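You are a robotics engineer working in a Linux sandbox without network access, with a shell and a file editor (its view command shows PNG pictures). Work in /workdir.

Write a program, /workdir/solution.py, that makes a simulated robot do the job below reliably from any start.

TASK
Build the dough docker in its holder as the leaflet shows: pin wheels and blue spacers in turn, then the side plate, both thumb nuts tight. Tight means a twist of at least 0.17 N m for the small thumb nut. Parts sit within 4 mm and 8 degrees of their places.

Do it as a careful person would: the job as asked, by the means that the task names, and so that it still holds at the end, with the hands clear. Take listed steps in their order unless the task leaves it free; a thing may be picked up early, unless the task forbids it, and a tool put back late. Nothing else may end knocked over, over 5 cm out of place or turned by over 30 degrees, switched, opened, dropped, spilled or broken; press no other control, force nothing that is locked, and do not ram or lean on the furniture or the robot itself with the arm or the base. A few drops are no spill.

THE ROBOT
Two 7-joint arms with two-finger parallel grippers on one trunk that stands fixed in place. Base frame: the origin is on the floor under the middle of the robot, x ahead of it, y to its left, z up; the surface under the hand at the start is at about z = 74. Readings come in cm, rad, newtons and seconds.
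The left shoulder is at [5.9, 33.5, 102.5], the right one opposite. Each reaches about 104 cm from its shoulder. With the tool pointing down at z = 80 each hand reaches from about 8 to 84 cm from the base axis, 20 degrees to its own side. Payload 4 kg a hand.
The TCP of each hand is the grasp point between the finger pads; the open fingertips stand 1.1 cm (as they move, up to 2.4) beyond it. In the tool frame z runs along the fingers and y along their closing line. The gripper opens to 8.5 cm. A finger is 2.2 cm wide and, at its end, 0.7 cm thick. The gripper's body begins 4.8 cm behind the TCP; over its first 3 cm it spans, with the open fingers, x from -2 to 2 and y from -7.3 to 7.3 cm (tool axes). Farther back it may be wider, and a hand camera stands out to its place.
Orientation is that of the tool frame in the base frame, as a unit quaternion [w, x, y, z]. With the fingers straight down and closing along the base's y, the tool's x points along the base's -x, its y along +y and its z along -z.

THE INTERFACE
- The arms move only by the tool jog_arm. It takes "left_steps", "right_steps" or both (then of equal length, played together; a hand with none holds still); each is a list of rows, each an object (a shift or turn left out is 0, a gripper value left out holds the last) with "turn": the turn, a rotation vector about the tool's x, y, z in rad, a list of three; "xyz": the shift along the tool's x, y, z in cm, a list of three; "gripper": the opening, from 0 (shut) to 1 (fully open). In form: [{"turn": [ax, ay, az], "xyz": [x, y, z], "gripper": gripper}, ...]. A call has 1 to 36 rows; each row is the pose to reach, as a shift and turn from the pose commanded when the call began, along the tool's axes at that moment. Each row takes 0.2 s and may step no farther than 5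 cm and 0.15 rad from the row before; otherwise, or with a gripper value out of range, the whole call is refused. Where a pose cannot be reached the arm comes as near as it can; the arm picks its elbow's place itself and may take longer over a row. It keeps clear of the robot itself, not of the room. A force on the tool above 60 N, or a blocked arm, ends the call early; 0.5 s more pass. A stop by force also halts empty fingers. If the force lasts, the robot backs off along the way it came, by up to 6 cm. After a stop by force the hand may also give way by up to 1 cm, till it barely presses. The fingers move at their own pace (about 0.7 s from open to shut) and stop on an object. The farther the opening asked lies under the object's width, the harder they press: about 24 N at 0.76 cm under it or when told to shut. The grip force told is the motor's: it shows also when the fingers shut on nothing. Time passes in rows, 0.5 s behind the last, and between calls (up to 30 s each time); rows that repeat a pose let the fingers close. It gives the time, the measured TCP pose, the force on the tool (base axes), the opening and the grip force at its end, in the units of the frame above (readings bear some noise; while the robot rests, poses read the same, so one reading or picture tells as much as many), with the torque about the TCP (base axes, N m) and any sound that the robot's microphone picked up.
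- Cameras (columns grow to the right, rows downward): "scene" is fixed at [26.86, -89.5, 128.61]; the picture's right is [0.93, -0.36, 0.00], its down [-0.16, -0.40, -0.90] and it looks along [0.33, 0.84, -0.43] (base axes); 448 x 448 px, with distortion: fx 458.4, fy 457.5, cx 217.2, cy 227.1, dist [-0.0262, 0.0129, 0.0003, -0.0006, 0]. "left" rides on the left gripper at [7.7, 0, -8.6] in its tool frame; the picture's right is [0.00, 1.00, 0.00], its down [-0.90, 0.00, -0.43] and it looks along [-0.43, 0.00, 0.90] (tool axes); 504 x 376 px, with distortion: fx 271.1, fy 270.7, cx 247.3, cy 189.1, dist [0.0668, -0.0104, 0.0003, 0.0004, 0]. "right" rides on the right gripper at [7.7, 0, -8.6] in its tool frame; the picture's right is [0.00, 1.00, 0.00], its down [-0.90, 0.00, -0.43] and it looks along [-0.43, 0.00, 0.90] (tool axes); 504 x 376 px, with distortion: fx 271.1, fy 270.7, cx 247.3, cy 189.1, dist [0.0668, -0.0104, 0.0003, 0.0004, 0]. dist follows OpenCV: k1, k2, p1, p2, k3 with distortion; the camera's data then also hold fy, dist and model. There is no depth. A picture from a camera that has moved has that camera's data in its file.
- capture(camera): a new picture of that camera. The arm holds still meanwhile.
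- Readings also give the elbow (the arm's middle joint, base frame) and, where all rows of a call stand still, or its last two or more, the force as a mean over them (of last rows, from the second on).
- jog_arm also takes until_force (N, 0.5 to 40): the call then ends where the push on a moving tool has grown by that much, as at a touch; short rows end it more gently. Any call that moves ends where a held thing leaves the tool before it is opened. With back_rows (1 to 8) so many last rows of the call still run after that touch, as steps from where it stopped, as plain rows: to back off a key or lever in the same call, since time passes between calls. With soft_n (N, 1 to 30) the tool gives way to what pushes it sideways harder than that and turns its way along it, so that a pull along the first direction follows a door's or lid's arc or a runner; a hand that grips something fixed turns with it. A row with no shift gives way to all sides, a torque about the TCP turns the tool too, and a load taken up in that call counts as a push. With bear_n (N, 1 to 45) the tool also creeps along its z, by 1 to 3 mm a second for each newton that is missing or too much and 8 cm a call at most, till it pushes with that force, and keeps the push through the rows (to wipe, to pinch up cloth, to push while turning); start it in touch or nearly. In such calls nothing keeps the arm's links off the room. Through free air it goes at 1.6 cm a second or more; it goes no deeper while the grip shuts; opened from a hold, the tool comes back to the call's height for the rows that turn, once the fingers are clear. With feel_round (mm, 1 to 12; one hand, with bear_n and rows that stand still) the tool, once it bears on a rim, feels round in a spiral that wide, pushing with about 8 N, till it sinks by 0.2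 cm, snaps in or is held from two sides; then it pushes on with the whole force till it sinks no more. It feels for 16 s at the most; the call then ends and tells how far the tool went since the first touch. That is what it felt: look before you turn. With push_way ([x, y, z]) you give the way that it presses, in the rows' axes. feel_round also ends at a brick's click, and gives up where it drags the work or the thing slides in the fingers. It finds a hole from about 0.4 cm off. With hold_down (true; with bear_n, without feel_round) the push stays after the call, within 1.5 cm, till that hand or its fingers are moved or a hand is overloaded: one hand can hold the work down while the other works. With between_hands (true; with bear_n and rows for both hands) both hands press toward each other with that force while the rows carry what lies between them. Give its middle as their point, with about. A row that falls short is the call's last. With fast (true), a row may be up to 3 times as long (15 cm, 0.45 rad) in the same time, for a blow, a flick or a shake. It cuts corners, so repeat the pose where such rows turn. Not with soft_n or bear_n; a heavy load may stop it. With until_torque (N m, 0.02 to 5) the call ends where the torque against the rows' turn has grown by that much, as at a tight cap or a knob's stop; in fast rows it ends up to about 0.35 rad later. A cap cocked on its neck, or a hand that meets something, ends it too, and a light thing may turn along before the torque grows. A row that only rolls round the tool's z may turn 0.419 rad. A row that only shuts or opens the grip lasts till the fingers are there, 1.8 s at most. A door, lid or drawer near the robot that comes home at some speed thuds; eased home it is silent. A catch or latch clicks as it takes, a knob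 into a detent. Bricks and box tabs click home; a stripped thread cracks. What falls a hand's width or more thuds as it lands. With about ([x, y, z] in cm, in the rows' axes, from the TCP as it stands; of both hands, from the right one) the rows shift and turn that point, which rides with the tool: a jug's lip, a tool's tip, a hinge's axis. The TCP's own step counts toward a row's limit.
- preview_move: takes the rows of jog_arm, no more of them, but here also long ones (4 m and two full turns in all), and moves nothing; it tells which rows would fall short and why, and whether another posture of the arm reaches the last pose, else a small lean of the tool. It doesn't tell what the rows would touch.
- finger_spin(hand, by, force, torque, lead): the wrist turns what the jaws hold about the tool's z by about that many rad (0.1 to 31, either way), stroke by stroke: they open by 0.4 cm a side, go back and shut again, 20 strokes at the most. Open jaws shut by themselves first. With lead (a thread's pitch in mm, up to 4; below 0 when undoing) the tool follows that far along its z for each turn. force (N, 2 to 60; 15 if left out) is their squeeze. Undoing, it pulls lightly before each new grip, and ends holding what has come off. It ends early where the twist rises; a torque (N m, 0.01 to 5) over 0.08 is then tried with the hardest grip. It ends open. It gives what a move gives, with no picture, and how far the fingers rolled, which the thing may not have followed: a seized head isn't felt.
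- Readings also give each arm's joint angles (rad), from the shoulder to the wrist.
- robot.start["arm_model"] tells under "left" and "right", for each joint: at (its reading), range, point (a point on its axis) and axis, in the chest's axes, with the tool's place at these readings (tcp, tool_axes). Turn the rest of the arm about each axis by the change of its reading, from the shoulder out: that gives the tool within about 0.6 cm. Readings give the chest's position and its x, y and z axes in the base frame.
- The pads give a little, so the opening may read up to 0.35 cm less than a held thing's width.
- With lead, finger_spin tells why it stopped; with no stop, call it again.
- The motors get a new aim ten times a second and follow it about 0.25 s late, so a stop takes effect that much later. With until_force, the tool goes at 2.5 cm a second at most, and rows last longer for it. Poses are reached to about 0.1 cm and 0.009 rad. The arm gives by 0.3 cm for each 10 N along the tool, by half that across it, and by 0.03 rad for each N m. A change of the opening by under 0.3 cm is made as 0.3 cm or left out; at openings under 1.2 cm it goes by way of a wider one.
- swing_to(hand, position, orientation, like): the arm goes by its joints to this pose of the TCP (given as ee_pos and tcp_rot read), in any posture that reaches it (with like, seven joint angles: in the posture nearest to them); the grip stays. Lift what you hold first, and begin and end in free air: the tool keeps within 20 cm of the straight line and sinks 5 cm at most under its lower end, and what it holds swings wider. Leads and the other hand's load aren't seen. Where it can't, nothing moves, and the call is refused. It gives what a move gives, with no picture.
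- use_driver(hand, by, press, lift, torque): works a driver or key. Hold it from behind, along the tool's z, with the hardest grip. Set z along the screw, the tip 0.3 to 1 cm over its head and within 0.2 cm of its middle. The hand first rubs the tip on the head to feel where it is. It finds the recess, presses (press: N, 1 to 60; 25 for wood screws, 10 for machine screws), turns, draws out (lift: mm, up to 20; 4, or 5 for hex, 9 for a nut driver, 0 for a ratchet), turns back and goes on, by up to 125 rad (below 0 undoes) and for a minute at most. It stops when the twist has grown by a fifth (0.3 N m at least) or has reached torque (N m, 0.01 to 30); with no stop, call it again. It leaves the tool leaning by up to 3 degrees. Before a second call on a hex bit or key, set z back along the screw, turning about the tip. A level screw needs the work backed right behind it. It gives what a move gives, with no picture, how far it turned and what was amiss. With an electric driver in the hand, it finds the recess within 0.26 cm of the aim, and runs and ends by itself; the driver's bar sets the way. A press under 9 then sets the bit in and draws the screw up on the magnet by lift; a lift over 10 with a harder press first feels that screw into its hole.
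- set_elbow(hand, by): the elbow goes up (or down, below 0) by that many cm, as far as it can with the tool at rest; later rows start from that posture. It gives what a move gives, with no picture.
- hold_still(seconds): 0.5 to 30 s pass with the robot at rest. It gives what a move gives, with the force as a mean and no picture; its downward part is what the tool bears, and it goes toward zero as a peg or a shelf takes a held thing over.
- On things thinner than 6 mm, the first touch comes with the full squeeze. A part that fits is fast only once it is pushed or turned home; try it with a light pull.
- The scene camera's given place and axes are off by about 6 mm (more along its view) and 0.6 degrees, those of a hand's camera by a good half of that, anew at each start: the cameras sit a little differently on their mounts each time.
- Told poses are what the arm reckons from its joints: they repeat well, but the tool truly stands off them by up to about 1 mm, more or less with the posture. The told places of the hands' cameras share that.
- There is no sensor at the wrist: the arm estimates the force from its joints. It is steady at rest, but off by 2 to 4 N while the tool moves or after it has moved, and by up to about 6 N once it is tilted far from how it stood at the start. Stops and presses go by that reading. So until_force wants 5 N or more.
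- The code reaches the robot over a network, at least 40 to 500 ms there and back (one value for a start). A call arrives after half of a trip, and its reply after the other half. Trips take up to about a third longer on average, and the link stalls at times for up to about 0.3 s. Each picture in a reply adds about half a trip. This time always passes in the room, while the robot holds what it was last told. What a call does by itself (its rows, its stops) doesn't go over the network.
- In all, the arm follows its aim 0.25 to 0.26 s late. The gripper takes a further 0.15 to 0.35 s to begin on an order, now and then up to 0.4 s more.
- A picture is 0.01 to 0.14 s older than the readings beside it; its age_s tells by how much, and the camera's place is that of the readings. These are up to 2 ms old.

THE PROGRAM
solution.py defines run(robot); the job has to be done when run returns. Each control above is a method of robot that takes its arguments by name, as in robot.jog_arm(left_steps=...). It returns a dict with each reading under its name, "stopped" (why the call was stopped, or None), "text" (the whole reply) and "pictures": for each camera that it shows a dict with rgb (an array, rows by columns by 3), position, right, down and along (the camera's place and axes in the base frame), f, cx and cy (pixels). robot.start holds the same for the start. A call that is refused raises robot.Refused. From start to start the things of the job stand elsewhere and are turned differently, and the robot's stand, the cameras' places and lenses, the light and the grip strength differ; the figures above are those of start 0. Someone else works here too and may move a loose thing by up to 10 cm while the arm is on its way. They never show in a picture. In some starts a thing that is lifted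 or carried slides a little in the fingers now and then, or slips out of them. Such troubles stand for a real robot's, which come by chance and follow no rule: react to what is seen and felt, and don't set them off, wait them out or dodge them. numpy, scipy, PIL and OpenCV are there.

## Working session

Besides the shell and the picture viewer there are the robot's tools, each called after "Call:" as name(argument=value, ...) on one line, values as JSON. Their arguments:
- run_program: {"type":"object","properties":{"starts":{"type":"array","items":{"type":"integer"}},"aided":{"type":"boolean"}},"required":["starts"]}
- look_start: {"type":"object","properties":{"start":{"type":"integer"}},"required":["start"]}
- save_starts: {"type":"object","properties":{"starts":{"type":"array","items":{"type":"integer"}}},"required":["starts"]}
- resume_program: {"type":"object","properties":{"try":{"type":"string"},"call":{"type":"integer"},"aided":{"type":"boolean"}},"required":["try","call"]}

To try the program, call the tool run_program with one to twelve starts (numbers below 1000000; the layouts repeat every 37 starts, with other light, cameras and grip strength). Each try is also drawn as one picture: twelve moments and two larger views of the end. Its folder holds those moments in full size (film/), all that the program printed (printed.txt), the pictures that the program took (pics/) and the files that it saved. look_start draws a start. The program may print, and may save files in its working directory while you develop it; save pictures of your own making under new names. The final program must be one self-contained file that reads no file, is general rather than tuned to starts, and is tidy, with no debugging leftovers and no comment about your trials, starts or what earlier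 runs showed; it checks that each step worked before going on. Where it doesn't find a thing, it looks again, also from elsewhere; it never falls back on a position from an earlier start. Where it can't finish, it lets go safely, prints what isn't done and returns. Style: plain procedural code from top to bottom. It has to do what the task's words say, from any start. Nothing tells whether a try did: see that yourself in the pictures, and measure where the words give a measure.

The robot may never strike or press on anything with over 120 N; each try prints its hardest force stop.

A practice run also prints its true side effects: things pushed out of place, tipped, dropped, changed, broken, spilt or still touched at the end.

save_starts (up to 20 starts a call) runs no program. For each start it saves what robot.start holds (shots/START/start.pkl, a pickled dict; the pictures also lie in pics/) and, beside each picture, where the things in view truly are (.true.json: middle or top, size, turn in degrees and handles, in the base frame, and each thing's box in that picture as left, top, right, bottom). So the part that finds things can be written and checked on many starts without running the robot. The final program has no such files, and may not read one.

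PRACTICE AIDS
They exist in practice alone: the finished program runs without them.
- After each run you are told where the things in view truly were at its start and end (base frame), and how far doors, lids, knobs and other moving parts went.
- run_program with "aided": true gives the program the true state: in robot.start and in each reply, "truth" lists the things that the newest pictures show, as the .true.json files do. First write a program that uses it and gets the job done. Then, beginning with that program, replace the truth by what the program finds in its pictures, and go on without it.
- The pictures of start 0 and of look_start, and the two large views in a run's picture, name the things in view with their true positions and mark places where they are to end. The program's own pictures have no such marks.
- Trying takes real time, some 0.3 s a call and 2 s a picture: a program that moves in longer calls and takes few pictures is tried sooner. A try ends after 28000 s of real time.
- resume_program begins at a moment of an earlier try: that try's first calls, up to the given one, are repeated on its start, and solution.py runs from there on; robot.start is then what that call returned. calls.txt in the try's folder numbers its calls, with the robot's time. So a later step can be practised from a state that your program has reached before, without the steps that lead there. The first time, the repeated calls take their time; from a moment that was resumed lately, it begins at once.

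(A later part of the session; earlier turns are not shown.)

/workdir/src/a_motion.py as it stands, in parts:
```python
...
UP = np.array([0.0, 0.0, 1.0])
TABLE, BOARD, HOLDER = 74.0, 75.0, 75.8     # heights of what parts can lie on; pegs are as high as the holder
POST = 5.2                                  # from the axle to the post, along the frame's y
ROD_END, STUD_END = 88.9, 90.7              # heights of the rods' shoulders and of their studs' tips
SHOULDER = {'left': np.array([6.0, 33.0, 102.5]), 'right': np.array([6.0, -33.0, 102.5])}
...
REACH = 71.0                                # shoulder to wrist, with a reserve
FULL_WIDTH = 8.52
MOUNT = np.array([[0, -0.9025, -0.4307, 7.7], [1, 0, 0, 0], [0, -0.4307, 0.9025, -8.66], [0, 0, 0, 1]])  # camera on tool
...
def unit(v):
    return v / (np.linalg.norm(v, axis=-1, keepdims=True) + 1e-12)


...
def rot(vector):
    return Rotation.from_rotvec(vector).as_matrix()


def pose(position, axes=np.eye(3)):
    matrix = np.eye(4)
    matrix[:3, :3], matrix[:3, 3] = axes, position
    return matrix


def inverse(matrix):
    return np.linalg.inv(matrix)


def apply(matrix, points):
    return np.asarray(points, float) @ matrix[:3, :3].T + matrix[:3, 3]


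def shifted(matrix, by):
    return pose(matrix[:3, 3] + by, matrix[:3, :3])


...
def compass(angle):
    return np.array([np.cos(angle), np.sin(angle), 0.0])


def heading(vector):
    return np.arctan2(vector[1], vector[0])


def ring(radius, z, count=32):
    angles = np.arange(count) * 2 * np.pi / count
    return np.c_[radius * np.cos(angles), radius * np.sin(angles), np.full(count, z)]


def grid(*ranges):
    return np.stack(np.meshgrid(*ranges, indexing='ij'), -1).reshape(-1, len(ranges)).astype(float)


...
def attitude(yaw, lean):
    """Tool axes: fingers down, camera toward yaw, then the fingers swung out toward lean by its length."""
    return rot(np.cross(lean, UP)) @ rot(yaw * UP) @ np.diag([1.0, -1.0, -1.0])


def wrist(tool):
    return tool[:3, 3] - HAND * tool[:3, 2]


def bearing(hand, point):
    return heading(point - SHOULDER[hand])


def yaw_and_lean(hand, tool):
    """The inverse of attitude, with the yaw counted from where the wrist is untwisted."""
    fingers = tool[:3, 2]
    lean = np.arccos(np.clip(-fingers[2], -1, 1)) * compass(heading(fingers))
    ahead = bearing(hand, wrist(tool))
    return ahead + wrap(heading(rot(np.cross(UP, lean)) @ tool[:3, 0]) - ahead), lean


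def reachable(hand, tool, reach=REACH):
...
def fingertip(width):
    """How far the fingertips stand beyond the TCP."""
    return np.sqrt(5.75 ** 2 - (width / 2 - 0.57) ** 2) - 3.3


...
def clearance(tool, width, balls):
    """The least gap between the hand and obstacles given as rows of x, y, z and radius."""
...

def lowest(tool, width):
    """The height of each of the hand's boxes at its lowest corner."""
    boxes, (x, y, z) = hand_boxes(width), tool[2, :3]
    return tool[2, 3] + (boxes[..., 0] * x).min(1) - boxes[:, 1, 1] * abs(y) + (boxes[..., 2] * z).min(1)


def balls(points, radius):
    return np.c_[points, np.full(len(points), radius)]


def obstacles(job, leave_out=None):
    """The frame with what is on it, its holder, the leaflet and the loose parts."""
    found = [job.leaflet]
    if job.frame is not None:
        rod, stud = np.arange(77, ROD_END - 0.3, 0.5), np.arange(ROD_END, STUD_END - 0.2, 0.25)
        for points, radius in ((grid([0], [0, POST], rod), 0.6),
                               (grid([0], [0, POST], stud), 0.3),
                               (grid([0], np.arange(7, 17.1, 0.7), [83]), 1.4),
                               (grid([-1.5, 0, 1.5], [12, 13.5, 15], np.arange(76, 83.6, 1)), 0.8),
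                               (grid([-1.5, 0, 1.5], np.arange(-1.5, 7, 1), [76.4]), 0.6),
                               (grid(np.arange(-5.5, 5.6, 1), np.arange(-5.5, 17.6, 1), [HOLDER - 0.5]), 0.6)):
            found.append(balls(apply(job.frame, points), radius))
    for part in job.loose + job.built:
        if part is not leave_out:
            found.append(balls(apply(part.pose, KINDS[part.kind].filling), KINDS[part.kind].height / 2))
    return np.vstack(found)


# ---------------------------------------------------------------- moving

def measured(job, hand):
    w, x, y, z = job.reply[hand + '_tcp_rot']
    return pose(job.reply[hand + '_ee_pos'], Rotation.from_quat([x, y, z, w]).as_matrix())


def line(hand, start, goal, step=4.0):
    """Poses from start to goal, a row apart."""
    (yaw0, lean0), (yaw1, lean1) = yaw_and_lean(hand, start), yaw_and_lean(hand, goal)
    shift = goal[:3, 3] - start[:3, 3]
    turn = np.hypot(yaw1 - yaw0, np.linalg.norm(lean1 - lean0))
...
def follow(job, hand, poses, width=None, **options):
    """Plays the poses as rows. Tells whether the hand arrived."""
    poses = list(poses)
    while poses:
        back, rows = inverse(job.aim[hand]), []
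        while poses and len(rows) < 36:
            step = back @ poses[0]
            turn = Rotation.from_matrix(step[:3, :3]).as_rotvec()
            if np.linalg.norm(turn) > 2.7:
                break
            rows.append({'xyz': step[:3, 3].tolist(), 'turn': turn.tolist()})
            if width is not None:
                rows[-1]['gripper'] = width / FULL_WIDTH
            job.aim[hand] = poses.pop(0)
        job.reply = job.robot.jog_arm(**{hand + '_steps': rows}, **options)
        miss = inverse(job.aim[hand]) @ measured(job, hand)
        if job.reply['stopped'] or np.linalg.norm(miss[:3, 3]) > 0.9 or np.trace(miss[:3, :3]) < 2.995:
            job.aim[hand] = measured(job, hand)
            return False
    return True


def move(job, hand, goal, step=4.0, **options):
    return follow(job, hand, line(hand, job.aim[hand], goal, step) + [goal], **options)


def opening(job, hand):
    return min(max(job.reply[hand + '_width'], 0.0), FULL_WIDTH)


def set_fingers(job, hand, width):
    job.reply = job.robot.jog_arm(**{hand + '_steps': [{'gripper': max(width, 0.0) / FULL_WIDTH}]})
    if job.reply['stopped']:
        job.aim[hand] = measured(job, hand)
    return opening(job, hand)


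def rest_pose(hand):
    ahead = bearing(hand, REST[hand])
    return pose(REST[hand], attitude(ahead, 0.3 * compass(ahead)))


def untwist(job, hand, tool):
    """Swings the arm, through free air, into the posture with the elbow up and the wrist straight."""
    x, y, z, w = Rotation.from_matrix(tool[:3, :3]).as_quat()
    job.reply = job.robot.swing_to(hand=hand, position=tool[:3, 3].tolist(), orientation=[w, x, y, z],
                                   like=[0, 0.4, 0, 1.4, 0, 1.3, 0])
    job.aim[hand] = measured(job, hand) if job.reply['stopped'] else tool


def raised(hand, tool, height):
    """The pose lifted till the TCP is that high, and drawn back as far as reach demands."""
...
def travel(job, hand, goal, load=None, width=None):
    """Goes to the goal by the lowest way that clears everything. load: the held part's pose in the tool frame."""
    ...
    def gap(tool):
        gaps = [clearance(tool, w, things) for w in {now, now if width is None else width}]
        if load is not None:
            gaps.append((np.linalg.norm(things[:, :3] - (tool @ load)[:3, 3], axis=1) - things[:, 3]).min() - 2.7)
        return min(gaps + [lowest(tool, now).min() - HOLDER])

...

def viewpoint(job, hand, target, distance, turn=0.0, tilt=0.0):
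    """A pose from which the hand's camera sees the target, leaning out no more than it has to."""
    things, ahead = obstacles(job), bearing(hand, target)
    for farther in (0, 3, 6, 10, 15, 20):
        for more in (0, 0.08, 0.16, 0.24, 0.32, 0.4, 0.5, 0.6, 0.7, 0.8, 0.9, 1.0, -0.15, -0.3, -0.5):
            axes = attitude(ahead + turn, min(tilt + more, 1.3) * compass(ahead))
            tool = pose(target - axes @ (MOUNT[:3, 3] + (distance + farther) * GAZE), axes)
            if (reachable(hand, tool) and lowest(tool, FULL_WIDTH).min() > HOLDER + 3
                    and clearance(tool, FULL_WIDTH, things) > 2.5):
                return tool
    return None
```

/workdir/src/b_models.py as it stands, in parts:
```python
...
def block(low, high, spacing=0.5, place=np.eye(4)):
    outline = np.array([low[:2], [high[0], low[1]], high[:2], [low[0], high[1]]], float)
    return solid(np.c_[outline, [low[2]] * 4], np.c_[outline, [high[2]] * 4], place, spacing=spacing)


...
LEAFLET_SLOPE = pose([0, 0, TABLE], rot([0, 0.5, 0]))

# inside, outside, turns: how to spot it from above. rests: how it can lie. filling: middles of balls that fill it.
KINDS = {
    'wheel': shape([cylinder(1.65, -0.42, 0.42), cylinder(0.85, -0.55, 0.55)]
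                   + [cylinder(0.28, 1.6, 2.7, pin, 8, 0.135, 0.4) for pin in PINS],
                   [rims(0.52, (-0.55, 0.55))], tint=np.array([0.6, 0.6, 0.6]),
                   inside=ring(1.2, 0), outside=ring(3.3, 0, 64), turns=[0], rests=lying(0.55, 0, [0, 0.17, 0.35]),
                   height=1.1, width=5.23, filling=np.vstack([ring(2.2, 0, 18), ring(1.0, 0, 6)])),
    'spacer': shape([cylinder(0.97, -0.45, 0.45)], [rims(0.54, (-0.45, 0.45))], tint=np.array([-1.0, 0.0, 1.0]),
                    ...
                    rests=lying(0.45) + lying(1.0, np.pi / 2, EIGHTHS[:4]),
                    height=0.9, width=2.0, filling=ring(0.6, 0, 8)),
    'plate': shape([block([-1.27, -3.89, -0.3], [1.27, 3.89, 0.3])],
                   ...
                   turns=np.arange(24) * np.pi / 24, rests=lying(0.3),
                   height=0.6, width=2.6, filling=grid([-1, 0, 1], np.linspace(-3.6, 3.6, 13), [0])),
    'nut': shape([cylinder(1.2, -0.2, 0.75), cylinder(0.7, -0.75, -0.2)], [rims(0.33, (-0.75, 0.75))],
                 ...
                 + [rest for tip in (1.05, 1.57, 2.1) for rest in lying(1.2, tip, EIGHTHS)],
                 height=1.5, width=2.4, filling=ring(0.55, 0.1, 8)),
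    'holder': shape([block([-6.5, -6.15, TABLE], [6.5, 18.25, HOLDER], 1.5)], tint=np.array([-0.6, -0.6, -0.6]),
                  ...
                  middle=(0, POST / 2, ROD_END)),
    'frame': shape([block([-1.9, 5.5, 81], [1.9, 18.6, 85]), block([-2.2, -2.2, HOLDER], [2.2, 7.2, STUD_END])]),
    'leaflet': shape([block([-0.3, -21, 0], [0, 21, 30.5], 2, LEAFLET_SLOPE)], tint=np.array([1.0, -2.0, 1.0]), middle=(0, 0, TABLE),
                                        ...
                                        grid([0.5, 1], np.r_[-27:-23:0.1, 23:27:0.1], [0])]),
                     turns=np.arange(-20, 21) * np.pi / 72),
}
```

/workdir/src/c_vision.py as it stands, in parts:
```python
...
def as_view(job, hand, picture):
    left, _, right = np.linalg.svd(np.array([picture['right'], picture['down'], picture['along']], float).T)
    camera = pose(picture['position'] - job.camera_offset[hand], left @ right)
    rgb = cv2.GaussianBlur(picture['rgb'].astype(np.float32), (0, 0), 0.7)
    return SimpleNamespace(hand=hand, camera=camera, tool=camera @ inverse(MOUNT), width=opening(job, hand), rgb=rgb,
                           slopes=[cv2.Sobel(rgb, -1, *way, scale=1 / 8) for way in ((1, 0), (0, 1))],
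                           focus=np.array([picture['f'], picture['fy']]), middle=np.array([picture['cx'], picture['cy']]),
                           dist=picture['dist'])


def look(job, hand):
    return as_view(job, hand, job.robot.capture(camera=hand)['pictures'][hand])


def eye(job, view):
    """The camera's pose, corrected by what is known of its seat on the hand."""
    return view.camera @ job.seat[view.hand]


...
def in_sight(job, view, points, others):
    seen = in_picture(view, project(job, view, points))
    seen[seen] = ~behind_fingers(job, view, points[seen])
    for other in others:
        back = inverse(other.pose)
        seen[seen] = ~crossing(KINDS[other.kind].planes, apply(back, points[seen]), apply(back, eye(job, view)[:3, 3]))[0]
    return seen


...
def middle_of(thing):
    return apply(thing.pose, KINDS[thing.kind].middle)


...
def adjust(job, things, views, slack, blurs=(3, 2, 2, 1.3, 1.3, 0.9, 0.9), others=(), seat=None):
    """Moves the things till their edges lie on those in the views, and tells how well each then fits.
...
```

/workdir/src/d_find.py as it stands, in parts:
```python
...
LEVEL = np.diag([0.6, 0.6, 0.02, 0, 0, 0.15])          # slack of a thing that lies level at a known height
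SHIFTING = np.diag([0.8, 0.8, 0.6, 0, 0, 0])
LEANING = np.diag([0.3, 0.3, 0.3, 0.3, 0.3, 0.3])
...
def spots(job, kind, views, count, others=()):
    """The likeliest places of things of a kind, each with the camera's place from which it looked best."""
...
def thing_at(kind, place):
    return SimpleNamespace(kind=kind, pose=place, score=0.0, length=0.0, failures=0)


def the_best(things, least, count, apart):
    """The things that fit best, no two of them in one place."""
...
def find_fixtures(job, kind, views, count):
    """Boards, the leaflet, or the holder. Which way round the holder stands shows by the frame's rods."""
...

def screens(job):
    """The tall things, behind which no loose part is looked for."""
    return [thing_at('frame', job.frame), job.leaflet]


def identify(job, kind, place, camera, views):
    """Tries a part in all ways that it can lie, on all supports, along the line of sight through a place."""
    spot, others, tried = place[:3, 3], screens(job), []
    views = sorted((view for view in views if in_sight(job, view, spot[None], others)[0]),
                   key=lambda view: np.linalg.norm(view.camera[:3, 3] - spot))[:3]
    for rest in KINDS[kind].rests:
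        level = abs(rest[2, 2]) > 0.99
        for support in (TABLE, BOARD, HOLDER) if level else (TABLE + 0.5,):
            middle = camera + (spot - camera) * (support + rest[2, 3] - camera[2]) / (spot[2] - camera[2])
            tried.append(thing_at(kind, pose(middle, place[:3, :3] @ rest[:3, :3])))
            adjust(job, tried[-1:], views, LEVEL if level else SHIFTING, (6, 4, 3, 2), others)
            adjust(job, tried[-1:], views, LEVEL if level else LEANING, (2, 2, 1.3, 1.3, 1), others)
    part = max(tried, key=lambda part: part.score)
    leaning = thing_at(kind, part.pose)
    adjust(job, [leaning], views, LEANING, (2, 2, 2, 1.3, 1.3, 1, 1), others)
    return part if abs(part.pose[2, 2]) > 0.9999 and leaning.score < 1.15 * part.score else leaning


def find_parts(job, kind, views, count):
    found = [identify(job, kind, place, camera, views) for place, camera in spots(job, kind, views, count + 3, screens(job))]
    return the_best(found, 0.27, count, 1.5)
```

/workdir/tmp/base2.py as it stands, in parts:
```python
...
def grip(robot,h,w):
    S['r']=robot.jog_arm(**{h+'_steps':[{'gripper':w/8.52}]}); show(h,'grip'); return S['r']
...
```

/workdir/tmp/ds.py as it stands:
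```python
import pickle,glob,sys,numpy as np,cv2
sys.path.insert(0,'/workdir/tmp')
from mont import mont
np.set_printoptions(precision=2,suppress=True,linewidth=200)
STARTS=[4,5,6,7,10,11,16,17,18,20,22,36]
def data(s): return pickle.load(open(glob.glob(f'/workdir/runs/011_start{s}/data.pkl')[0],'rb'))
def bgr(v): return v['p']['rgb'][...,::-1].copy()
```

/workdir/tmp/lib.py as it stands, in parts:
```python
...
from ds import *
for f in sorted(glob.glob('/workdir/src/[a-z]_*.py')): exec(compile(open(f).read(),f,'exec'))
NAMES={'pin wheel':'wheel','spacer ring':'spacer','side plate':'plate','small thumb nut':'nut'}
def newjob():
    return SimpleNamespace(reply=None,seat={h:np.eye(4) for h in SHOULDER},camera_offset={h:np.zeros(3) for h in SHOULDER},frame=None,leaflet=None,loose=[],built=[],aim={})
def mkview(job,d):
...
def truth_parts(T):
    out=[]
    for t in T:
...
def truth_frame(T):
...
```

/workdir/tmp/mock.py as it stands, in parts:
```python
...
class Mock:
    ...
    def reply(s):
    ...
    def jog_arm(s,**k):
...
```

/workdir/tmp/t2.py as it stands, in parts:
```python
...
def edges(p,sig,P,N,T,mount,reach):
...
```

```bash
cd /workdir; python3 - <<'E'
import re
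p='src/a_motion.py'; s=open(p).read()
a=s.index('def obstacles(job'); b=s.index('# ---------------------------------------------------------------- moving')
s=s[:a]+'''def obstacles(job, leave_out=None):
    """The frame with what is on it, the leaflet and the loose parts."""
    found = [np.zeros((0, 4))]
    if job.frame is not None:
        rod, stud = np.arange(77, ROD_END - 0.3, 0.5), np.arange(ROD_END, STUD_END - 0.2, 0.25)
        for points, radius in ((grid([0], [0], rod), 0.5),
                               (grid([0], [POST], rod), 0.65),
                               (grid([0], [0, POST], stud), 0.3),
                               (grid([0], np.arange(7, 17.1, 0.7), [83]), 1.4),
                               (grid([-1.5, 0, 1.5], [12, 13.5, 15], np.arange(76, 83.6, 1)), 0.8),
                               (grid([-1.5, 0, 1.5], np.arange(-1.5, 7, 1), [76.4]), 0.6)):
            found.append(balls(apply(job.frame, points), radius))
    for thing in job.leaflets + job.loose + job.built:
        if thing is not leave_out:
            found.append(balls(apply(thing.pose, KINDS[thing.kind].filling), KINDS[thing.kind].height / 2))
    return np.vstack(found)


def ground(job, points):
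    """The height of the table, the board or the holder under each point."""
    heights = np.full(len(points), TABLE)
    for support in job.supports:
        planes = KINDS[support.kind].planes[0]
        over = (apply(inverse(support.pose), points) @ planes[:4, :3].T < planes[:4, 3] + 0.2).all(1)
        heights[over] = np.maximum(heights[over], planes[-1, 3])
    return heights


'''+s[b:]
s=s.replace('''def opening(job, hand):''','''def rise(job, hand, by, step=3.0):
    return move(job, hand, shifted(job.aim[hand], by * UP), step)


def lower(job, hand, goal, step):
    """Goes straight down to the goal, or till the hand meets something. Gives how far above the goal it is."""
    move(job, hand, goal, step, until_force=7)
    short = measured(job, hand)[2, 3] - goal[2, 3]
    if "row's line" in (job.reply['stopped'] or ''):
        job.aim[hand] = shifted(goal, short * UP)
    return short


def opening(job, hand):''')
s=s.replace('''    job.reply = job.robot.jog_arm(**{hand + '_steps': [{'gripper': max(width, 0.0) / FULL_WIDTH}]})''','''    job.reply = job.robot.jog_arm(**{hand + '_steps': [{'gripper': min(width / FULL_WIDTH, 1.0)}]})''')
s=s.replace("rows[-1]['gripper'] = width / FULL_WIDTH","rows[-1]['gripper'] = min(width / FULL_WIDTH, 1.0)")
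s=s.replace('''def untwist(job, hand, tool):
    """Swings the arm, through free air, into the posture with the elbow up and the wrist straight."""
''','''def untwist(job, hand):
    """Swings the arm, through free air, to its rest, with the elbow up and the wrist straight."""
    tool = rest_pose(hand)
''')
s=s.replace("gaps.append((np.linalg.norm(things[:, :3] - (tool @ load)[:3, 3], axis=1) - things[:, 3]).min() - 2.7)","gaps.append(room((tool @ load)[:3, 3], things) - 2.7)")
s=s.replace('''def lowest(tool, width):''','''def room(point, balls):
    return (np.linalg.norm(balls[:, :3] - point, axis=1) - balls[:, 3]).min(initial=99.0)


def lowest(tool, width):''')
s=s.replace('''def viewpoint(job''','''def park(job, hand):
    travel(job, hand, rest_pose(hand))
    untwist(job, hand)


def viewpoint(job''')
open(p,'w').write(s)

p='src/b_models.py'; s=open(p).read()
s=s.replace("height=1.1, width=5.23, filling","height=1.1, width=5.23, grip=0.0, depth=1.15, filling")
s=s.replace("height=0.9, width=2.0, filling","height=0.9, width=2.0, grip=0.0, depth=1.05, filling")
s=s.replace("height=0.6, width=2.6, filling","height=0.6, width=7.75, grip=0.0, depth=0.95, filling")
s=s.replace("height=1.5, width=2.4, filling","height=1.5, width=2.4, grip=0.275, depth=0.8, filling")
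s=s.replace("""                     turns=np.arange(-20, 21) * np.pi / 72),""","""                     turns=np.arange(-20, 21) * np.pi / 72, height=2.6,
                     filling=apply(LEAFLET_SLOPE, grid([0], np.arange(-21, 22, 2), np.arange(0, 31, 2)))),""")
s=s.replace("""# inside, outside, turns: how to spot it from above. rests: how it can lie. filling: middles of balls that fill it.""",
"""# inside, outside, turns: how to spot it from above. rests: how it can lie. filling: middles of balls that fill it.
# width, grip, depth: the fingers' opening on it, the height at which they hold it, and how far they reach below that.""")
s=s.replace("block([-2.2, -2.2, HOLDER], [2.2, 7.2, STUD_END])","block([-2.4, -2.4, HOLDER], [2.4, 7.2, STUD_END])")
open(p,'w').write(s)

p='src/c_vision.py'; s=open(p).read()
s=s.replace("dist=picture['dist'])","dist=picture['dist'], held=[])")
s=s.replace("    for other in others:\n        back","    for other in [*others, *view.held]:\n        back")
s=s.replace('''def eye(job, view):''','''def look_round(job, hand, target, distance, ways, load=None):
    """Pictures of a place from several sides. ways: the hand's turn and tilt for each."""
    views = []
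    for turn, tilt in ways:
        tool = viewpoint(job, hand, target, distance, turn, tilt)
        if tool is not None and travel(job, hand, tool, load):
            views.append(look(job, hand))
    return views


def eye(job, view):''')
open(p,'w').write(s)

p='src/d_find.py'; s=open(p).read()
a=s.index('def screens(job)')
s=s[:a]+'''def screens(job):
    """The tall things, behind which no loose part is looked for."""
    return [thing_at('frame', job.frame)] + job.leaflets


def is_level(place):
    return abs(place[2, 2]) > 0.9999


def identify(job, kind, place, camera, views):
    """Tries a part in all ways that it can lie, on all supports, along the line of sight through a place."""
    spot, others, level, leaning = place[:3, 3], screens(job), [], []
    views = sorted((view for view in views if in_sight(job, view, spot[None], others)[0]),
                   key=lambda view: np.linalg.norm(view.camera[:3, 3] - spot))[:3]
    for rest in filter(is_level, KINDS[kind].rests):
        for support in (TABLE, BOARD, HOLDER):
            middle = camera + (spot - camera) * (support + rest[2, 3] - camera[2]) / (spot[2] - camera[2])
            level.append(thing_at(kind, pose(middle, place[:3, :3] @ rest[:3, :3])))
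            adjust(job, level[-1:], views, LEVEL, (6, 4, 3, 2, 2, 2, 1.3, 1.3, 1), others)
    part = max(level, key=lambda part: part.score)
    free = thing_at(kind, part.pose)
    adjust(job, [free], views, SHIFTING, (5, 5, 4, 4, 3, 3), others)
    for axes in [part.pose[:3, :3]] + [rest[:3, :3] for rest in KINDS[kind].rests if not is_level(rest)]:
        leaning.append(thing_at(kind, pose(free.pose[:3, 3], axes)))
        adjust(job, leaning[-1:], views, SHIFTING, (4, 3, 3, 2), others)
        adjust(job, leaning[-1:], views, LEANING, (2, 2, 2, 1.3, 1.3, 1), others)
    tipped = max(leaning, key=lambda part: part.score)
    if tipped.score < 1.25 * part.score:
        return part
    adjust(job, [tipped], views, LEANING, (2, 2, 1.3, 1.3, 1.3, 1.3, 1, 1), others)
    return tipped


def find_parts(job, kind, views, count):
    """The parts of a kind that are likeliest, by their look from above and by the fit of their edges."""
    found = []
    for rank, (place, camera) in enumerate(spots(job, kind, views, count + 3, screens(job))):
        found.append(identify(job, kind, place, camera, views))
        found[-1].score *= 1.0 if rank < count else 0.75
    return the_best(found, 0.25, count, 1.5)
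'''
s=s.replace("score=0.0, length=0.0, failures=0)","score=0.0, length=0.0)")
open(p,'w').write(s)
E
cat > src/e_stock.py <<'E'


# ---------------------------------------------------------------- taking stock

COUNTS = {'wheel': 6, 'spacer': 6, 'plate': 1, 'nut': 2}
SURVEY = {'right': [(42, -48, 0.52), (60, -50, 0.52), (58, -18, 0.52), (42, -15, 0.52), (50, -20, 1.0)],
          'left': [(42, 32, 0.52), (58, 32, 0.52), (52, 5, 0.52), (50, 15, 1.0)]}
BOTH_SIDES = [(-1.2, 0.0), (1.2, 0.0)]


def survey(job):
    """Pictures of the whole table, each time from other places."""
    shift, views = 4 * compass(2.4 * job.surveys) * (job.surveys > 0), []
    job.surveys += 1
    for hand, places in SURVEY.items():
        for x, y, tilt in places:
            travel(job, hand, raised(hand, pose([x, y, 108] + shift, attitude(0, tilt * compass(0))), 108))
            views.append(look(job, hand))
        park(job, hand)
    return views


def place_fixtures(job, views):
    """Finds the holder, the boards and the leaflet. Tells whether the holder was there."""
    holders = find_fixtures(job, 'holder', views, 1)
    job.supports = holders + find_fixtures(job, 'board', views, 2)
    job.leaflets = find_fixtures(job, 'leaflet', views, 1) or job.leaflets
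    if holders:
        job.frame, job.rods = holders[0].pose, {}
    return bool(holders)


def calibrate(job, hand, kind, views):
    """Learns how the camera sits on the hand from the parts on their pegs, seen from several sides."""
    views = [view for view in views if view.hand == hand]
    parts = [thing_at(kind, shifted(place, KINDS[kind].height / 2 * UP))
             for place, _ in spots(job, kind, views, COUNTS[kind], screens(job))]
    middle = np.median([middle_of(part) for part in parts], axis=0)
    close = look_round(job, hand, middle, 18 + KINDS[kind].width, BOTH_SIDES)
    adjust(job, parts, views + close, 1.5 * LEVEL, (10, 8, 8, 6, 6, 4, 4, 3, 2, 2, 1.3, 1.3, 0.9, 0.9), screens(job), hand)
    park(job, hand)
    return close


def take_stock(job):
    """Looks over the table and finds all that is still loose. Tells whether the holder was found."""
    views = survey(job)
    if not place_fixtures(job, views):
        return False
    if not job.calibrated:
        close = calibrate(job, 'right', 'spacer', views) + calibrate(job, 'left', 'wheel', views)
        job.calibrated = True
        place_fixtures(job, views)
        views += close
    job.loose = []
    for kind, count in COUNTS.items():
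        count -= sum(part.kind == kind for part in job.built)
        if count:
            job.loose += find_parts(job, kind, views, count)
    return True


def measure_rods(job, hand):
    """Finds the frame's rods as this arm reckons them. Tells whether they were there."""
    rods = thing_at('rods', job.frame)
    views = look_round(job, hand, middle_of(rods) - 2 * UP, 18, [(-1.2, 0.0), (0.0, 1.0), (1.2, 0.0)])
    adjust(job, [rods], views, np.diag([0.3, 0.3, 0.1, 0, 0, 0.02]), (4, 3, 3, 2, 2, 1.3, 1.3, 0.9, 0.9), job.built)
    if rods.score > 0.15:
        job.rods[hand] = rods.pose
    return rods.score > 0.15


def examine(job, hand, part):
    """Looks closely at a part that may not be lying flat. Tells whether it is there."""
    views = look_round(job, hand, middle_of(part), 17, [(-1.0, 0.0), (0.0, 0.8), (1.0, 0.0)])
    if not views:
        return False
    found = identify(job, part.kind, pose(middle_of(part), rot(heading(part.pose[:3, 0]) * UP)), middle_of(part) + 20 * UP, views)
    part.pose, part.score = found.pose, found.score
    return part.score > 0.3
E
cat > src/f_plan.py <<'E'


# ---------------------------------------------------------------- choosing a grip

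TILTS = (-0.55, -0.3, 0.0, 0.2, 0.4, 0.5, 0.6, 0.7, 0.8, 0.9, 1.0)
BEST_TILT = 0.6                             # the camera then looks straight down on what the fingers hold
SPARE = 1.3                                 # how much wider than a part the fingers open
OVERTURN = pose([0, 0, 0], rot([0, np.pi, 0]))


def open_width(kind):
    return min(KINDS[kind].width + SPARE, FULL_WIDTH)


def hand_gap(tool, kind, things):
    """The least gap round the hand, shut on a part and open."""
    return min(clearance(tool, width, things) for width in (KINDS[kind].width, open_width(kind)))


def strain(hand, tool):
    """A small cost for a twisted wrist and a stretched arm."""
    twist = yaw_and_lean(hand, tool)[0] - bearing(hand, wrist(tool))
    return 0.08 * twist ** 2 + 0.05 * max(np.linalg.norm(wrist(tool) - SHOULDER[hand]) - 66, 0)


def grip_pose(job, part, yaw, tilt):
    """The pose in which the pads reach as far down the part as the ground allows, and how far that is."""
    model, axes = KINDS[part.kind], attitude(yaw, tilt * compass(yaw))
    tip, depth, slope = fingertip(model.width), model.depth, abs(np.sin(tilt))
    across = np.outer([-1, 1], [model.width / 2, open_width(part.kind) / 2 + 0.75]).ravel()
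    pads = grid(np.linspace(-1.1, 1.1, 9), across, tip - np.arange(0, 2, 0.3))
    for _ in range(3):
        inset = min(depth / max(slope, 1e-3), 2.2) / 2
        contact = [np.sign(tilt) * (inset - 1.1), 0, tip - (depth - inset * slope) / np.cos(tilt)]
        tool = pose(apply(part.pose, model.grip * UP) - axes @ contact, axes)
        points = apply(tool, pads)
        depth -= max((ground(job, points) + 0.2 - points[:, 2]).max(), 0)
    return tool, depth


def grips(job, hand, part):
    """All ways to take a part, each with its cost, its tilt and the hand's pose."""
    things, axis, found = obstacles(job, part), part.pose[:3, 2], []
    things = things[np.linalg.norm(things[:, :3] - middle_of(part), axis=1) < 40]
    if part.kind == 'plate':
        yaws = heading(part.pose[:3, 1]) + np.array([-np.pi, np.pi]) / 2
    elif abs(axis[2]) < 0.97:
        yaws = heading(axis) + np.array([0, np.pi])
    else:
        yaws = heading(part.pose[:3, 0]) + (np.arange(12) + 0.5) * np.pi / 6
    for yaw, tilt in grid(yaws, TILTS):
        tool, depth = grip_pose(job, part, yaw, tilt)
        if depth < 0.3 or not (reachable(hand, tool) and reachable(hand, shifted(tool, 5 * UP))):
            continue
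        gap = min(hand_gap(shifted(tool, up * UP), part.kind, things) for up in (0, 2, 5))
        low = lowest(tool, open_width(part.kind))[2:].min() - ground(job, middle_of(part) + ring(9, 0)).max()
        if gap > 0.15 and low > 0.5:
            failed = sum(np.abs(tool - other).max() < 0.3 for other in job.failed)
            cost = strain(hand, tool) + max(1 - gap, 0) + max(1.5 - low, 0) + 2 * (KINDS[part.kind].depth - depth) + 2 * failed
            found.append((cost, tilt, tool))
    return sorted(found, key=lambda grip: grip[0])


def load_of(part, tool):
    """The part's pose in the tool frame. Only a nut has a wrong way up."""
    load = inverse(tool) @ part.pose
    return load @ OVERTURN if part.kind != 'nut' and load[2, 2] > 0 else load


def mounting_pose(job, hand, target, turn, load):
    """The hand's pose when the held part is at its place on the frame, turned by an angle."""
    return job.rods.get(hand, job.frame) @ pose(target.place, rot(turn * UP)) @ inverse(load)


def mounting(job, hand, target, load):
    """The best way to put a held part on: its cost, the part's turn, and how far above its place it is let go."""
    things, best = obstacles(job), None
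    things = things[(things[:, 2] > target.place[2] - 4) & (np.linalg.norm(things[:, :2] - job.frame[:2, 3], axis=1) < 30)]
    for turn in (0, np.pi) if target.kind == 'plate' else np.arange(24) * np.pi / 12:
        tool = mounting_pose(job, hand, target, turn, load)
        if tool[2, 2] > -0.3 or not reachable(hand, shifted(tool, (target.clear + 1) * UP)):
            continue
        release, tight = None, 0.0
        for up in np.r_[np.arange(target.clear + 1, target.entered + 0.1, -0.5), np.arange(target.entered, -0.01, -0.5)]:
            gap = hand_gap(shifted(tool, up * UP), target.kind, things)
            if gap < (0.1 if up >= target.entered else 0.4) or not reachable(hand, shifted(tool, up * UP)):
                break
            release, tight = up, max(tight, 0.4 - gap)
        if release is not None and release <= target.entered:
            sight = unit(apply(tool @ MOUNT, [0, 0, 0]) - apply(tool @ load, [0, 0, 0]))
            cost = strain(hand, tool) + np.arccos(sight[2]) + 3 * tight + 0.04 * release + 0.3 * max(release - 7, 0)
            if best is None or cost < best[0]:
                best = cost, turn, release
    return best


def choose(job, target, part):
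    """The hand and the grip that serve best for a part. Without a way onto the frame, one to lay it down anew."""
    options = []
    for hand in SHOULDER:
        seen = set()
        for cost, tilt, tool in grips(job, hand, part):
            load = load_of(part, tool)
            if (tilt, round(load[0, 2], 1)) not in seen:
                seen.add((tilt, round(load[0, 2], 1)))
                way = mounting(job, hand, target, load)
                options.append((cost + (way[0] if way else 10 - 2 * abs(tilt)) + 0.5 * (hand != target.hand), hand, tool))
    return min(options, key=lambda option: option[0], default=None)


def laying_pose(job, hand, part, load):
    """A pose that puts the held part on a free patch of the table, as near to upright as the hand can."""
    things, options = obstacles(job), []
    for place in apply(job.frame, grid([-15, -12], np.arange(-10, 25, 3), [TABLE])):
        if ground(job, place + ring(4.5, 0)).max() > TABLE or room(place, things) < 5:
            continue
        for yaw, tilt in grid(np.arange(12) * np.pi / 6, TILTS):
            axes = attitude(yaw, tilt * compass(yaw))
            bottom = apply(pose([0, 0, 0], axes) @ load, KINDS[part.kind].edges[:, :3])[:, 2].min()
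            tool = pose(place - bottom * UP - [1, 1, 0] * (axes @ load[:3, 3]), axes)
            fall = max(TABLE + 0.15 - lowest(tool, KINDS[part.kind].width).min(), 0)
            tool = shifted(tool, fall * UP)
            if (reachable(hand, tool) and hand_gap(tool, part.kind, things) > 1
                    and lowest(tool, open_width(part.kind))[2:].min() > HOLDER + 0.3):
                tipped = np.arccos(np.clip((tool @ load)[2, 2], -1, 1))
                options.append((3 * tipped + fall + strain(hand, tool) + 0.02 * np.linalg.norm(place - job.frame[:3, 3] - TABLE * UP), tool))
    return min(options, key=lambda option: option[0], default=(0, None))[1]


def stroke_range(job, nut):
    """The hand, its tilt, and the yaws between which it can turn a nut on its stud, from left to right."""
    things = obstacles(job, nut)
    for tilt in (0.0, 0.15, 0.25, 0.35, 0.45, 0.6):
        for hand in ('right', 'left'):
            yaws = bearing(hand, middle_of(nut)) + np.arange(-2.3, 2.31, 0.1)
            tools = [grip_pose(job, nut, yaw, tilt)[0] for yaw in yaws]
            free = [reachable(hand, tool) and hand_gap(tool, 'nut', things) > 0.1 for tool in tools]
            runs, count = ndimage.label(free)
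            longest = max((yaws[runs == k + 1] for k in range(count)), key=len, default=[])
            if len(longest) > 18 and reachable(hand, shifted(grip_pose(job, nut, longest.mean(), tilt)[0], 3 * UP), REACH + 1):
                return hand, tilt, longest[-1], longest[0]
    return None
E
cat > src/g_work.py <<'E'


# ---------------------------------------------------------------- handling the parts

ORDER = ([(kind, 0.0, 77.25 + 1.98 * k + up) for k in range(6) for kind, up in (('wheel', 0.0), ('spacer', 1.0))]
         + [('plate', POST / 2, 89.2), ('nut', 0.0, 90.8), ('nut', POST, 90.8)])
NUT_SEAT, PITCH, TIGHT = 90.25, 0.1, 0.17
OFFSETS = [(0, 0), (0, 0), (0.12, 0), (-0.12, 0), (0, 0.12), (0, -0.12), (0.24, 0), (-0.24, 0)]


def target_of(kind, y, z):
    """A place on the frame. clear, entered: how far above it a part is free of the studs, and safely on its rod."""
    half = KINDS[kind].height / 2
    return SimpleNamespace(kind=kind, place=np.array([0.0, y, z]), hand='left' if kind == 'wheel' else 'right',
                           clear=STUD_END + half - z, entered=max(ROD_END - 0.55 + half - z, 0) * (kind != 'nut'))


def holding(job, hand, kind):
    return abs(opening(job, hand) - KINDS[kind].width) < 0.35


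def pick(job, hand, part, tool):
    """Takes a part and lifts it. Gives its pose in the tool frame, or None."""
    model, expected = KINDS[part.kind], part.pose
    if not travel(job, hand, shifted(tool, 5 * UP), width=open_width(part.kind)):
        return None
    adjust(job, [part], [look(job, hand)], LEVEL / 3, (5, 4, 3, 2, 2, 1.3, 1.3, 0.9, 0.9), screens(job))
    if part.score < 0.3:
        return None
    tool = part.pose @ inverse(expected) @ tool
    job.failed.append(tool)
    move(job, hand, shifted(tool, 2.2 * UP))
    if lower(job, hand, tool, 0.45) < 0.25:
        set_fingers(job, hand, model.width - 1.4)
    if not holding(job, hand, part.kind):
        set_fingers(job, hand, open_width(part.kind))
        rise(job, hand, 5)
        return None
    view = look(job, hand)
    adjust(job, [part], [view], LEVEL / 5)
    job.loose.remove(part)
    rise(job, hand, 1.5, 0.4)
    rise(job, hand, 3.5)
    return load_of(part, view.tool)


def check_load(job, kind, load, view):
    """Where the part now sits in the fingers, which it may have slid between."""
    view = SimpleNamespace(**{**vars(view), 'camera': MOUNT, 'tool': np.eye(4)})
    across = np.cross(unit(load[:3, 3] - MOUNT[:3, 3]), [0, 1, 0])
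    steady, slid = thing_at(kind, load), thing_at(kind, load)
    slack = np.diag([0, 0.05, 0, 0, 0, 0.0])
    slack[:3, 0] = 0.1 * across
    adjust(job, [steady], [view], slack, (2, 2, 1.3, 1.3, 0.9, 0.9))
    adjust(job, [slid], [view], np.diag([0.4, 0.05, 0.4, 0.01, 0.15, 0.01]), (10, 8, 6, 5, 4, 3, 2, 2, 1.3, 1.3, 0.9, 0.9))
    return slid.pose if slid.score > 1.15 * steady.score else steady.pose


def aside(hand, tool):
    """A pose next to one over the frame, from which the camera sees the rods past the fingers."""
    return raised(hand, shifted(tool, -6 * compass(heading(tool[:3, 0]))), tool[2, 3] + 1)


def line_up(job, hand, target, turn, load):
    """Brings the held part over its rod and measures both. Gives the part's pose in the tool frame, or None."""
    hover = shifted(mounting_pose(job, hand, target, turn, load), (target.clear + 1.2) * UP)
    views = []
    for tool in (aside(hand, hover), hover):
        if not (move(job, hand, tool) if views else travel(job, hand, tool, load)) or not holding(job, hand, target.kind):
            return None
        views.append(look(job, hand))
        load = check_load(job, target.kind, load, views[-1])
        views[-1].held = [thing_at(target.kind, views[-1].tool @ load)]
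    rods = thing_at('rods', job.rods[hand])
    adjust(job, [rods], views, np.diag([0.07, 0.07, 0.01, 0, 0, 0.005]), others=job.built)
    job.rods[hand] = rods.pose
    return load


def mount(job, hand, part, target, load):
    """Puts the held part on its rod and lets go. Gives the pose that it is left in the fingers in, if it is."""
    for x, y in OFFSETS:
        way = mounting(job, hand, target, load)
        if way is None:
            break
        _, turn, release = way
        seen = line_up(job, hand, target, turn, load)
        if seen is None:
            break
        load, tipped = seen, np.abs(seen[:3, 2] - load[:3, 2]).max() > 0.1
        if tipped:
            continue
        home = mounting_pose(job, hand, target, turn, load)
        home = shifted(home, rot(heading(home[:3, 0]) * UP) @ [x, y, 0])
        move(job, hand, shifted(home, (target.clear + 0.5) * UP))
        short = lower(job, hand, shifted(home, (target.entered - 0.05) * UP), 0.2)
        if not holding(job, hand, target.kind):
            break
        if short < 0.38:
            if release < target.entered - 0.4:
                lower(job, hand, shifted(home, max(release, 0.3) * UP), 0.5)
            set_fingers(job, hand, open_width(target.kind))
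            move(job, hand, shifted(home, (target.clear + 1.5) * UP), 2.0)
            part.pose = job.rods[hand] @ pose(target.place, rot(turn * UP))
            return True, load
        move(job, hand, shifted(home, (target.clear + 1.5) * UP), 1.0)
    return False, load


def in_place(job, hand, part):
    """Looks whether a part that was let go on the frame sits where it should."""
    move(job, hand, aside(hand, job.aim[hand]))
    view = look(job, hand)
    tried = [thing_at(part.kind, part.pose @ pose([0, 0, 0], rest[:3, :3]))
             for rest in KINDS[part.kind].rests[:3 if part.kind == 'wheel' else 1]]
    for thing in tried:
        adjust(job, [thing], [view], np.diag([0.05, 0.05, 0.05, 0, 0, 0.1]), others=[thing_at('rods', job.rods[hand])])
    best = max(tried, key=lambda thing: thing.score)
    part.pose = best.pose
    return best.score > 0.2


def lay_down(job, hand, part, load):
    """Puts a held part on the table, to be taken anew."""
    tool = laying_pose(job, hand, part, load)
    if tool is not None and travel(job, hand, shifted(tool, 4 * UP), load):
        lower(job, hand, tool, 0.4)
        set_fingers(job, hand, open_width(part.kind))
        rise(job, hand, 6)


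def add_part(job, target):
    """Fetches a part and puts it on the frame. After a mishap it takes stock and begins again."""
    for attempt in range(7):
        if attempt and not take_stock(job):
            continue
        parts = sorted((part for part in job.loose if part.kind == target.kind),
                       key=lambda part: np.linalg.norm(middle_of(part) - SHOULDER[target.hand]))
        for part in parts:
            if (part.kind == 'nut' or not is_level(part.pose)) and not examine(job, target.hand, part):
                continue
            choice = choose(job, target, part)
            if choice:
                break
        else:
            continue
        _, hand, tool = choice
        if hand != target.hand:
            park(job, target.hand)
        if hand in job.rods or measure_rods(job, hand):
            load = pick(job, hand, part, tool)
            if load is not None:
                mounted, load = mount(job, hand, part, target, load)
                if mounted and in_place(job, hand, part):
                    job.built.append(part)
                    park(job, hand)
                    return True
                if holding(job, hand, target.kind):
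                    lay_down(job, hand, part, load)
        park(job, hand)
    return False


def tighten(job, nut):
    """Runs a nut down its stud and turns it tight. Gives the twist that it was felt to bear."""
    nut.pose = pose([*nut.pose[:2, 3], nut.pose[2, 3] - ORDER[-1][2] + NUT_SEAT])
    way = stroke_range(job, nut)
    if way is None:
        return 0.0
    hand, tilt, first, last = way

    def roll(start, end, sink=0.0):
        count = int(np.ceil(abs(end - start) / (0.13 if tilt else 0.4)))
        poses = [shifted(grip_pose(job, nut, start + (end - start) * s, tilt)[0], -sink * s * UP) for s in np.arange(count + 1) / count]
        return follow(job, hand, line(hand, job.aim[hand], poses[0])[:-1] + poses)

    yaw = (first + last) / 2
    tool = grip_pose(job, nut, yaw, tilt)[0]
    travel(job, hand, shifted(tool, 3 * UP), width=open_width('nut'))
    lower(job, hand, tool, 0.4)
    run_down, turned_by, twists = 2 * np.pi * (ORDER[-1][2] - NUT_SEAT) / PITCH, 0.0, [0.0, 0.0]
    while turned_by < run_down + 14 and sorted(twists)[-2] < 1.2 * TIGHT:
        stroke = min(max(run_down - turned_by, 0.3), first - last)
        if yaw - stroke < last - 1e-6:
            roll(yaw, first)
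            yaw = first
        set_fingers(job, hand, 0.0)
        if not holding(job, hand, 'nut'):
            break
        roll(yaw, yaw - stroke, 0.03 + stroke * PITCH / (2 * np.pi))
        moment = job.reply[hand + '_moment'][2]
        set_fingers(job, hand, KINDS['nut'].width + 0.9)
        twists.append(moment - job.reply[hand + '_moment'][2])
        yaw, turned_by = yaw - stroke, turned_by + stroke
    set_fingers(job, hand, open_width('nut'))
    roll(yaw, (first + last) / 2 + 1e-3)
    rise(job, hand, 3)
    park(job, hand)
    return sorted(twists)[-2]


def build(job):
    """Takes the leaflet's steps in turn. Gives what is left undone."""
    for hand in SHOULDER:
        untwist(job, hand)
    if not any(take_stock(job) for _ in range(3)):
        return 'the holder was not found, nothing is built'
    for number, (kind, y, z) in enumerate(ORDER):
        if not add_part(job, target_of(kind, y, z)):
            return f'part {number + 1} of {len(ORDER)} ({kind}) and those after it are not on'
        if kind == 'nut' and tighten(job, job.built[-1]) < TIGHT:
            return f'part {number + 1} of {len(ORDER)} (nut) is not tight'
    return None


def run(robot):
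    job = SimpleNamespace(robot=robot, reply=robot.start, aim={}, seat={}, camera_offset={}, calibrated=False, surveys=0,
                          frame=None, rods={}, supports=[], leaflets=[], loose=[], built=[], failed=[])
    for hand in SHOULDER:
        job.aim[hand], job.seat[hand] = measured(job, hand), np.eye(4)
        job.camera_offset[hand] = robot.start['pictures'][hand]['position'] - (job.aim[hand] @ MOUNT)[:3, 3]
    undone = build(job)
    print('Not done: ' + undone if undone else 'The dough docker is built, with both nuts tight.')
E
python3 - <<'E'
import re
p='/workdir/tmp/lib.py'; s=open(p).read()
s=s.replace("frame=None,leaflet=None,loose=[],built=[],aim={})","frame=None,leaflets=[],supports=[],rods={},failed=[],loose=[],built=[],aim={})")
s=s.replace("'/workdir/src/[a-z]_*.py'","'/workdir/src/[a-y]_*.py'")
open(p,'w').write(s)
E
cd tmp; python3 - <<'E'
import pickle
L=pickle.load(open('layouts.pkl','rb'))
for t in L[5]: 
    if t['name'] not in ('pin wheel','spacer ring'): print(t)
E
```

```text
{'name': 'side plate', 'centre': [49.5, -37.3, 76.1], 'size': [7.8, 2.6, 0.6], 'yaw': -91.0, 'tilt': 0, 'foot_top_z': [75.8, 76.4], 'box': [157, 160, 201, 174]}
{'name': 'small thumb nut', 'centre': [75.4, -41.2, 74.7], 'size': [2.5, 2.5, 1.5], 'yaw': -98.0, 'tilt': 0, 'foot_top_z': [74.0, 75.5], 'box': [170, 265, 183, 275]}
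{'name': 'small thumb nut', 'centre': [40.3, -35.8, 74.7], 'size': [2.5, 2.5, 1.5], 'yaw': -124.0, 'tilt': 0, 'foot_top_z': [74.0, 75.5], 'box': [176, 108, 191, 124]}
{'name': 'docker frame', 'centre': [59.5, -5.7, 83.2], 'size': [19.1, 2.6, 14.9], 'yaw': -90.0, 'tilt': 0, 'foot_top_z': [75.8, 90.7], 'box': [293, 207, 410, 262]}
```

```bash
cd /workdir/tmp; cat > t16.py <<'E'
from lib import *
np.set_printoptions(precision=2,suppress=True,linewidth=220)
import os
for s in [int(a) for a in sys.argv[1:]]:
    job,V,T=load(s); P=truth_parts(T); F=truth_frame(T); t0=time.time()
    job.seat=pickle.load(open(f'seat{s}.pkl','rb'))
    W=[V[i] for i in (0,1,2,3,4,6,15,16,17,18,20)]
    place_fixtures(job,W+[V[13],V[22]])
    out=[]
    for kind in COUNTS:
        fs=find_parts(job,kind,W,COUNTS[kind]); job.loose+=fs
        tp=[p for p in P if p.kind==kind]
        for f in fs:
            d=[np.linalg.norm(p.pose[:3,3]-f.pose[:3,3]) for p in tp]; j=int(np.argmin(d))
            if kind in('nut','plate') or d[j]>.2 or not is_level(f.pose): out.append(kind+' %.2f(e%.2f t%d/%d)'%(f.score,d[j],np.degrees(np.arccos(np.clip(f.pose[2,2],-1,1))),tp[j].tilt))
            if kind=='nut':
                g=identify(job,'nut',pose(middle_of(f)),middle_of(f)+20*UP,[V[8+2*j],V[9+2*j]]); f.pose=g.pose
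                out.append('->%.2f(e%.2f t%d)'%(g.score,np.linalg.norm(tp[j].pose[:3,3]-g.pose[:3,3]),np.degrees(np.arccos(np.clip(g.pose[2,2],-1,1)))))
    print(s,len(job.loose),' '.join(out),round(time.time()-t0))
    pickle.dump(job,open(f'job{s}.pkl','wb'))
E
(python3 t16.py 4 5 6 7 10 11 > o1.txt 2>&1 &  python3 t16.py 16 17 18 20 22 36 > o2.txt 2>&1; wait); cat o1.txt o2.txt; python3 -c "
import json,glob
for f in glob.glob('/workdir/shots/5/pics/*.true.json'):
    d=json.load(open(f)); print(f,[t['name'] for t in (d if isinstance(d,list) else d.get('things',d))])
"
```

```text
4 15 plate 0.83(e0.03 t0/0) nut 0.69(e0.07 t0/0) ->0.75(e0.05 t0) nut 0.68(e0.05 t0/0) ->0.77(e0.05 t0) 32
5 15 plate 0.69(e0.05 t0/0) nut 0.68(e0.07 t0/0) ->0.72(e0.04 t0) nut 0.58(e0.09 t0/0) ->0.66(e0.07 t0) 25
6 15 plate 0.64(e0.04 t0/0) nut 0.67(e0.07 t0/0) ->0.76(e0.04 t0) nut 0.66(e0.07 t0/0) ->0.63(e0.03 t0) 26
7 15 plate 0.73(e0.06 t0/0) nut 0.66(e0.01 t0/0) ->0.77(e0.06 t0) nut 0.66(e0.06 t0/0) ->0.67(e0.05 t0) 28
10 15 plate 0.67(e0.06 t0/0) nut 0.59(e0.05 t0/0) ->0.57(e0.08 t0) nut 0.57(e0.05 t0/0) ->0.62(e0.01 t0) 35
11 15 plate 0.75(e0.02 t0/0) nut 0.66(e0.15 t0/0) ->0.61(e0.13 t0) nut 0.29(e0.63 t180/90) ->0.53(e0.19 t90) 35
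16 15 plate 0.81(e0.17 t0/0) nut 0.79(e0.20 t0/0) ->0.68(e0.24 t0) nut 0.47(e0.18 t89/90) ->0.42(e0.83 t100) 33
17 15 plate 0.84(e0.09 t0/0) nut 0.73(e0.13 t0/0) ->0.79(e0.18 t0) nut 0.49(e0.11 t88/90) ->0.56(e0.18 t93) 24
18 15 plate 0.81(e0.03 t0/0) nut 0.77(e0.03 t0/0) ->0.63(e0.02 t0) nut 0.52(e0.11 t58/58) ->0.63(e0.05 t58) 27
20 15 plate 0.74(e0.08 t0/0) nut 0.70(e0.06 t0/0) ->0.75(e0.13 t0) nut 0.54(e0.10 t60/60) ->0.64(e0.16 t61) 28
22 15 plate 0.80(e0.02 t0/0) nut 0.57(e0.08 t0/0) ->0.77(e0.01 t0) nut 0.46(e0.21 t56/61) ->0.56(e0.17 t62) 35
36 15 wheel 0.65(e0.21 t0/0) wheel 0.63(e0.27 t0/0) plate 0.80(e0.04 t0/0) nut 0.70(e0.05 t0/0) ->0.62(e0.06 t0) nut 0.39(e0.15 t76/71) ->0.57(e0.16 t73) 32
/workdir/shots/5/pics/000_scene.true.json ['pin wheel', 'spacer ring', 'pin wheel', 'spacer ring', 'pin wheel', 'spacer ring', 'pin wheel', 'spacer ring', 'pin wheel', 'spacer ring', 'pin wheel', 'spacer ring', 'side plate', 'small thumb nut', 'small thumb nut', 'docker frame']
/workdir/shots/5/pics/000_right.true.json ['pin wheel', 'spacer ring', 'pin wheel', 'spacer ring', 'pin wheel', 'spacer ring', 'pin wheel', 'spacer ring', 'pin wheel', 'spacer ring', 'pin wheel', 'spacer ring', 'side plate', 'small thumb nut', 'small thumb nut', 'docker frame']
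/workdir/shots/5/pics/000_left.true.json ['pin wheel', 'spacer ring', 'pin wheel', 'spacer ring', 'pin wheel', 'spacer ring', 'pin wheel', 'spacer ring', 'pin wheel', 'spacer ring', 'pin wheel', 'spacer ring', 'side plate', 'small thumb nut', 'small thumb nut', 'docker frame']
```

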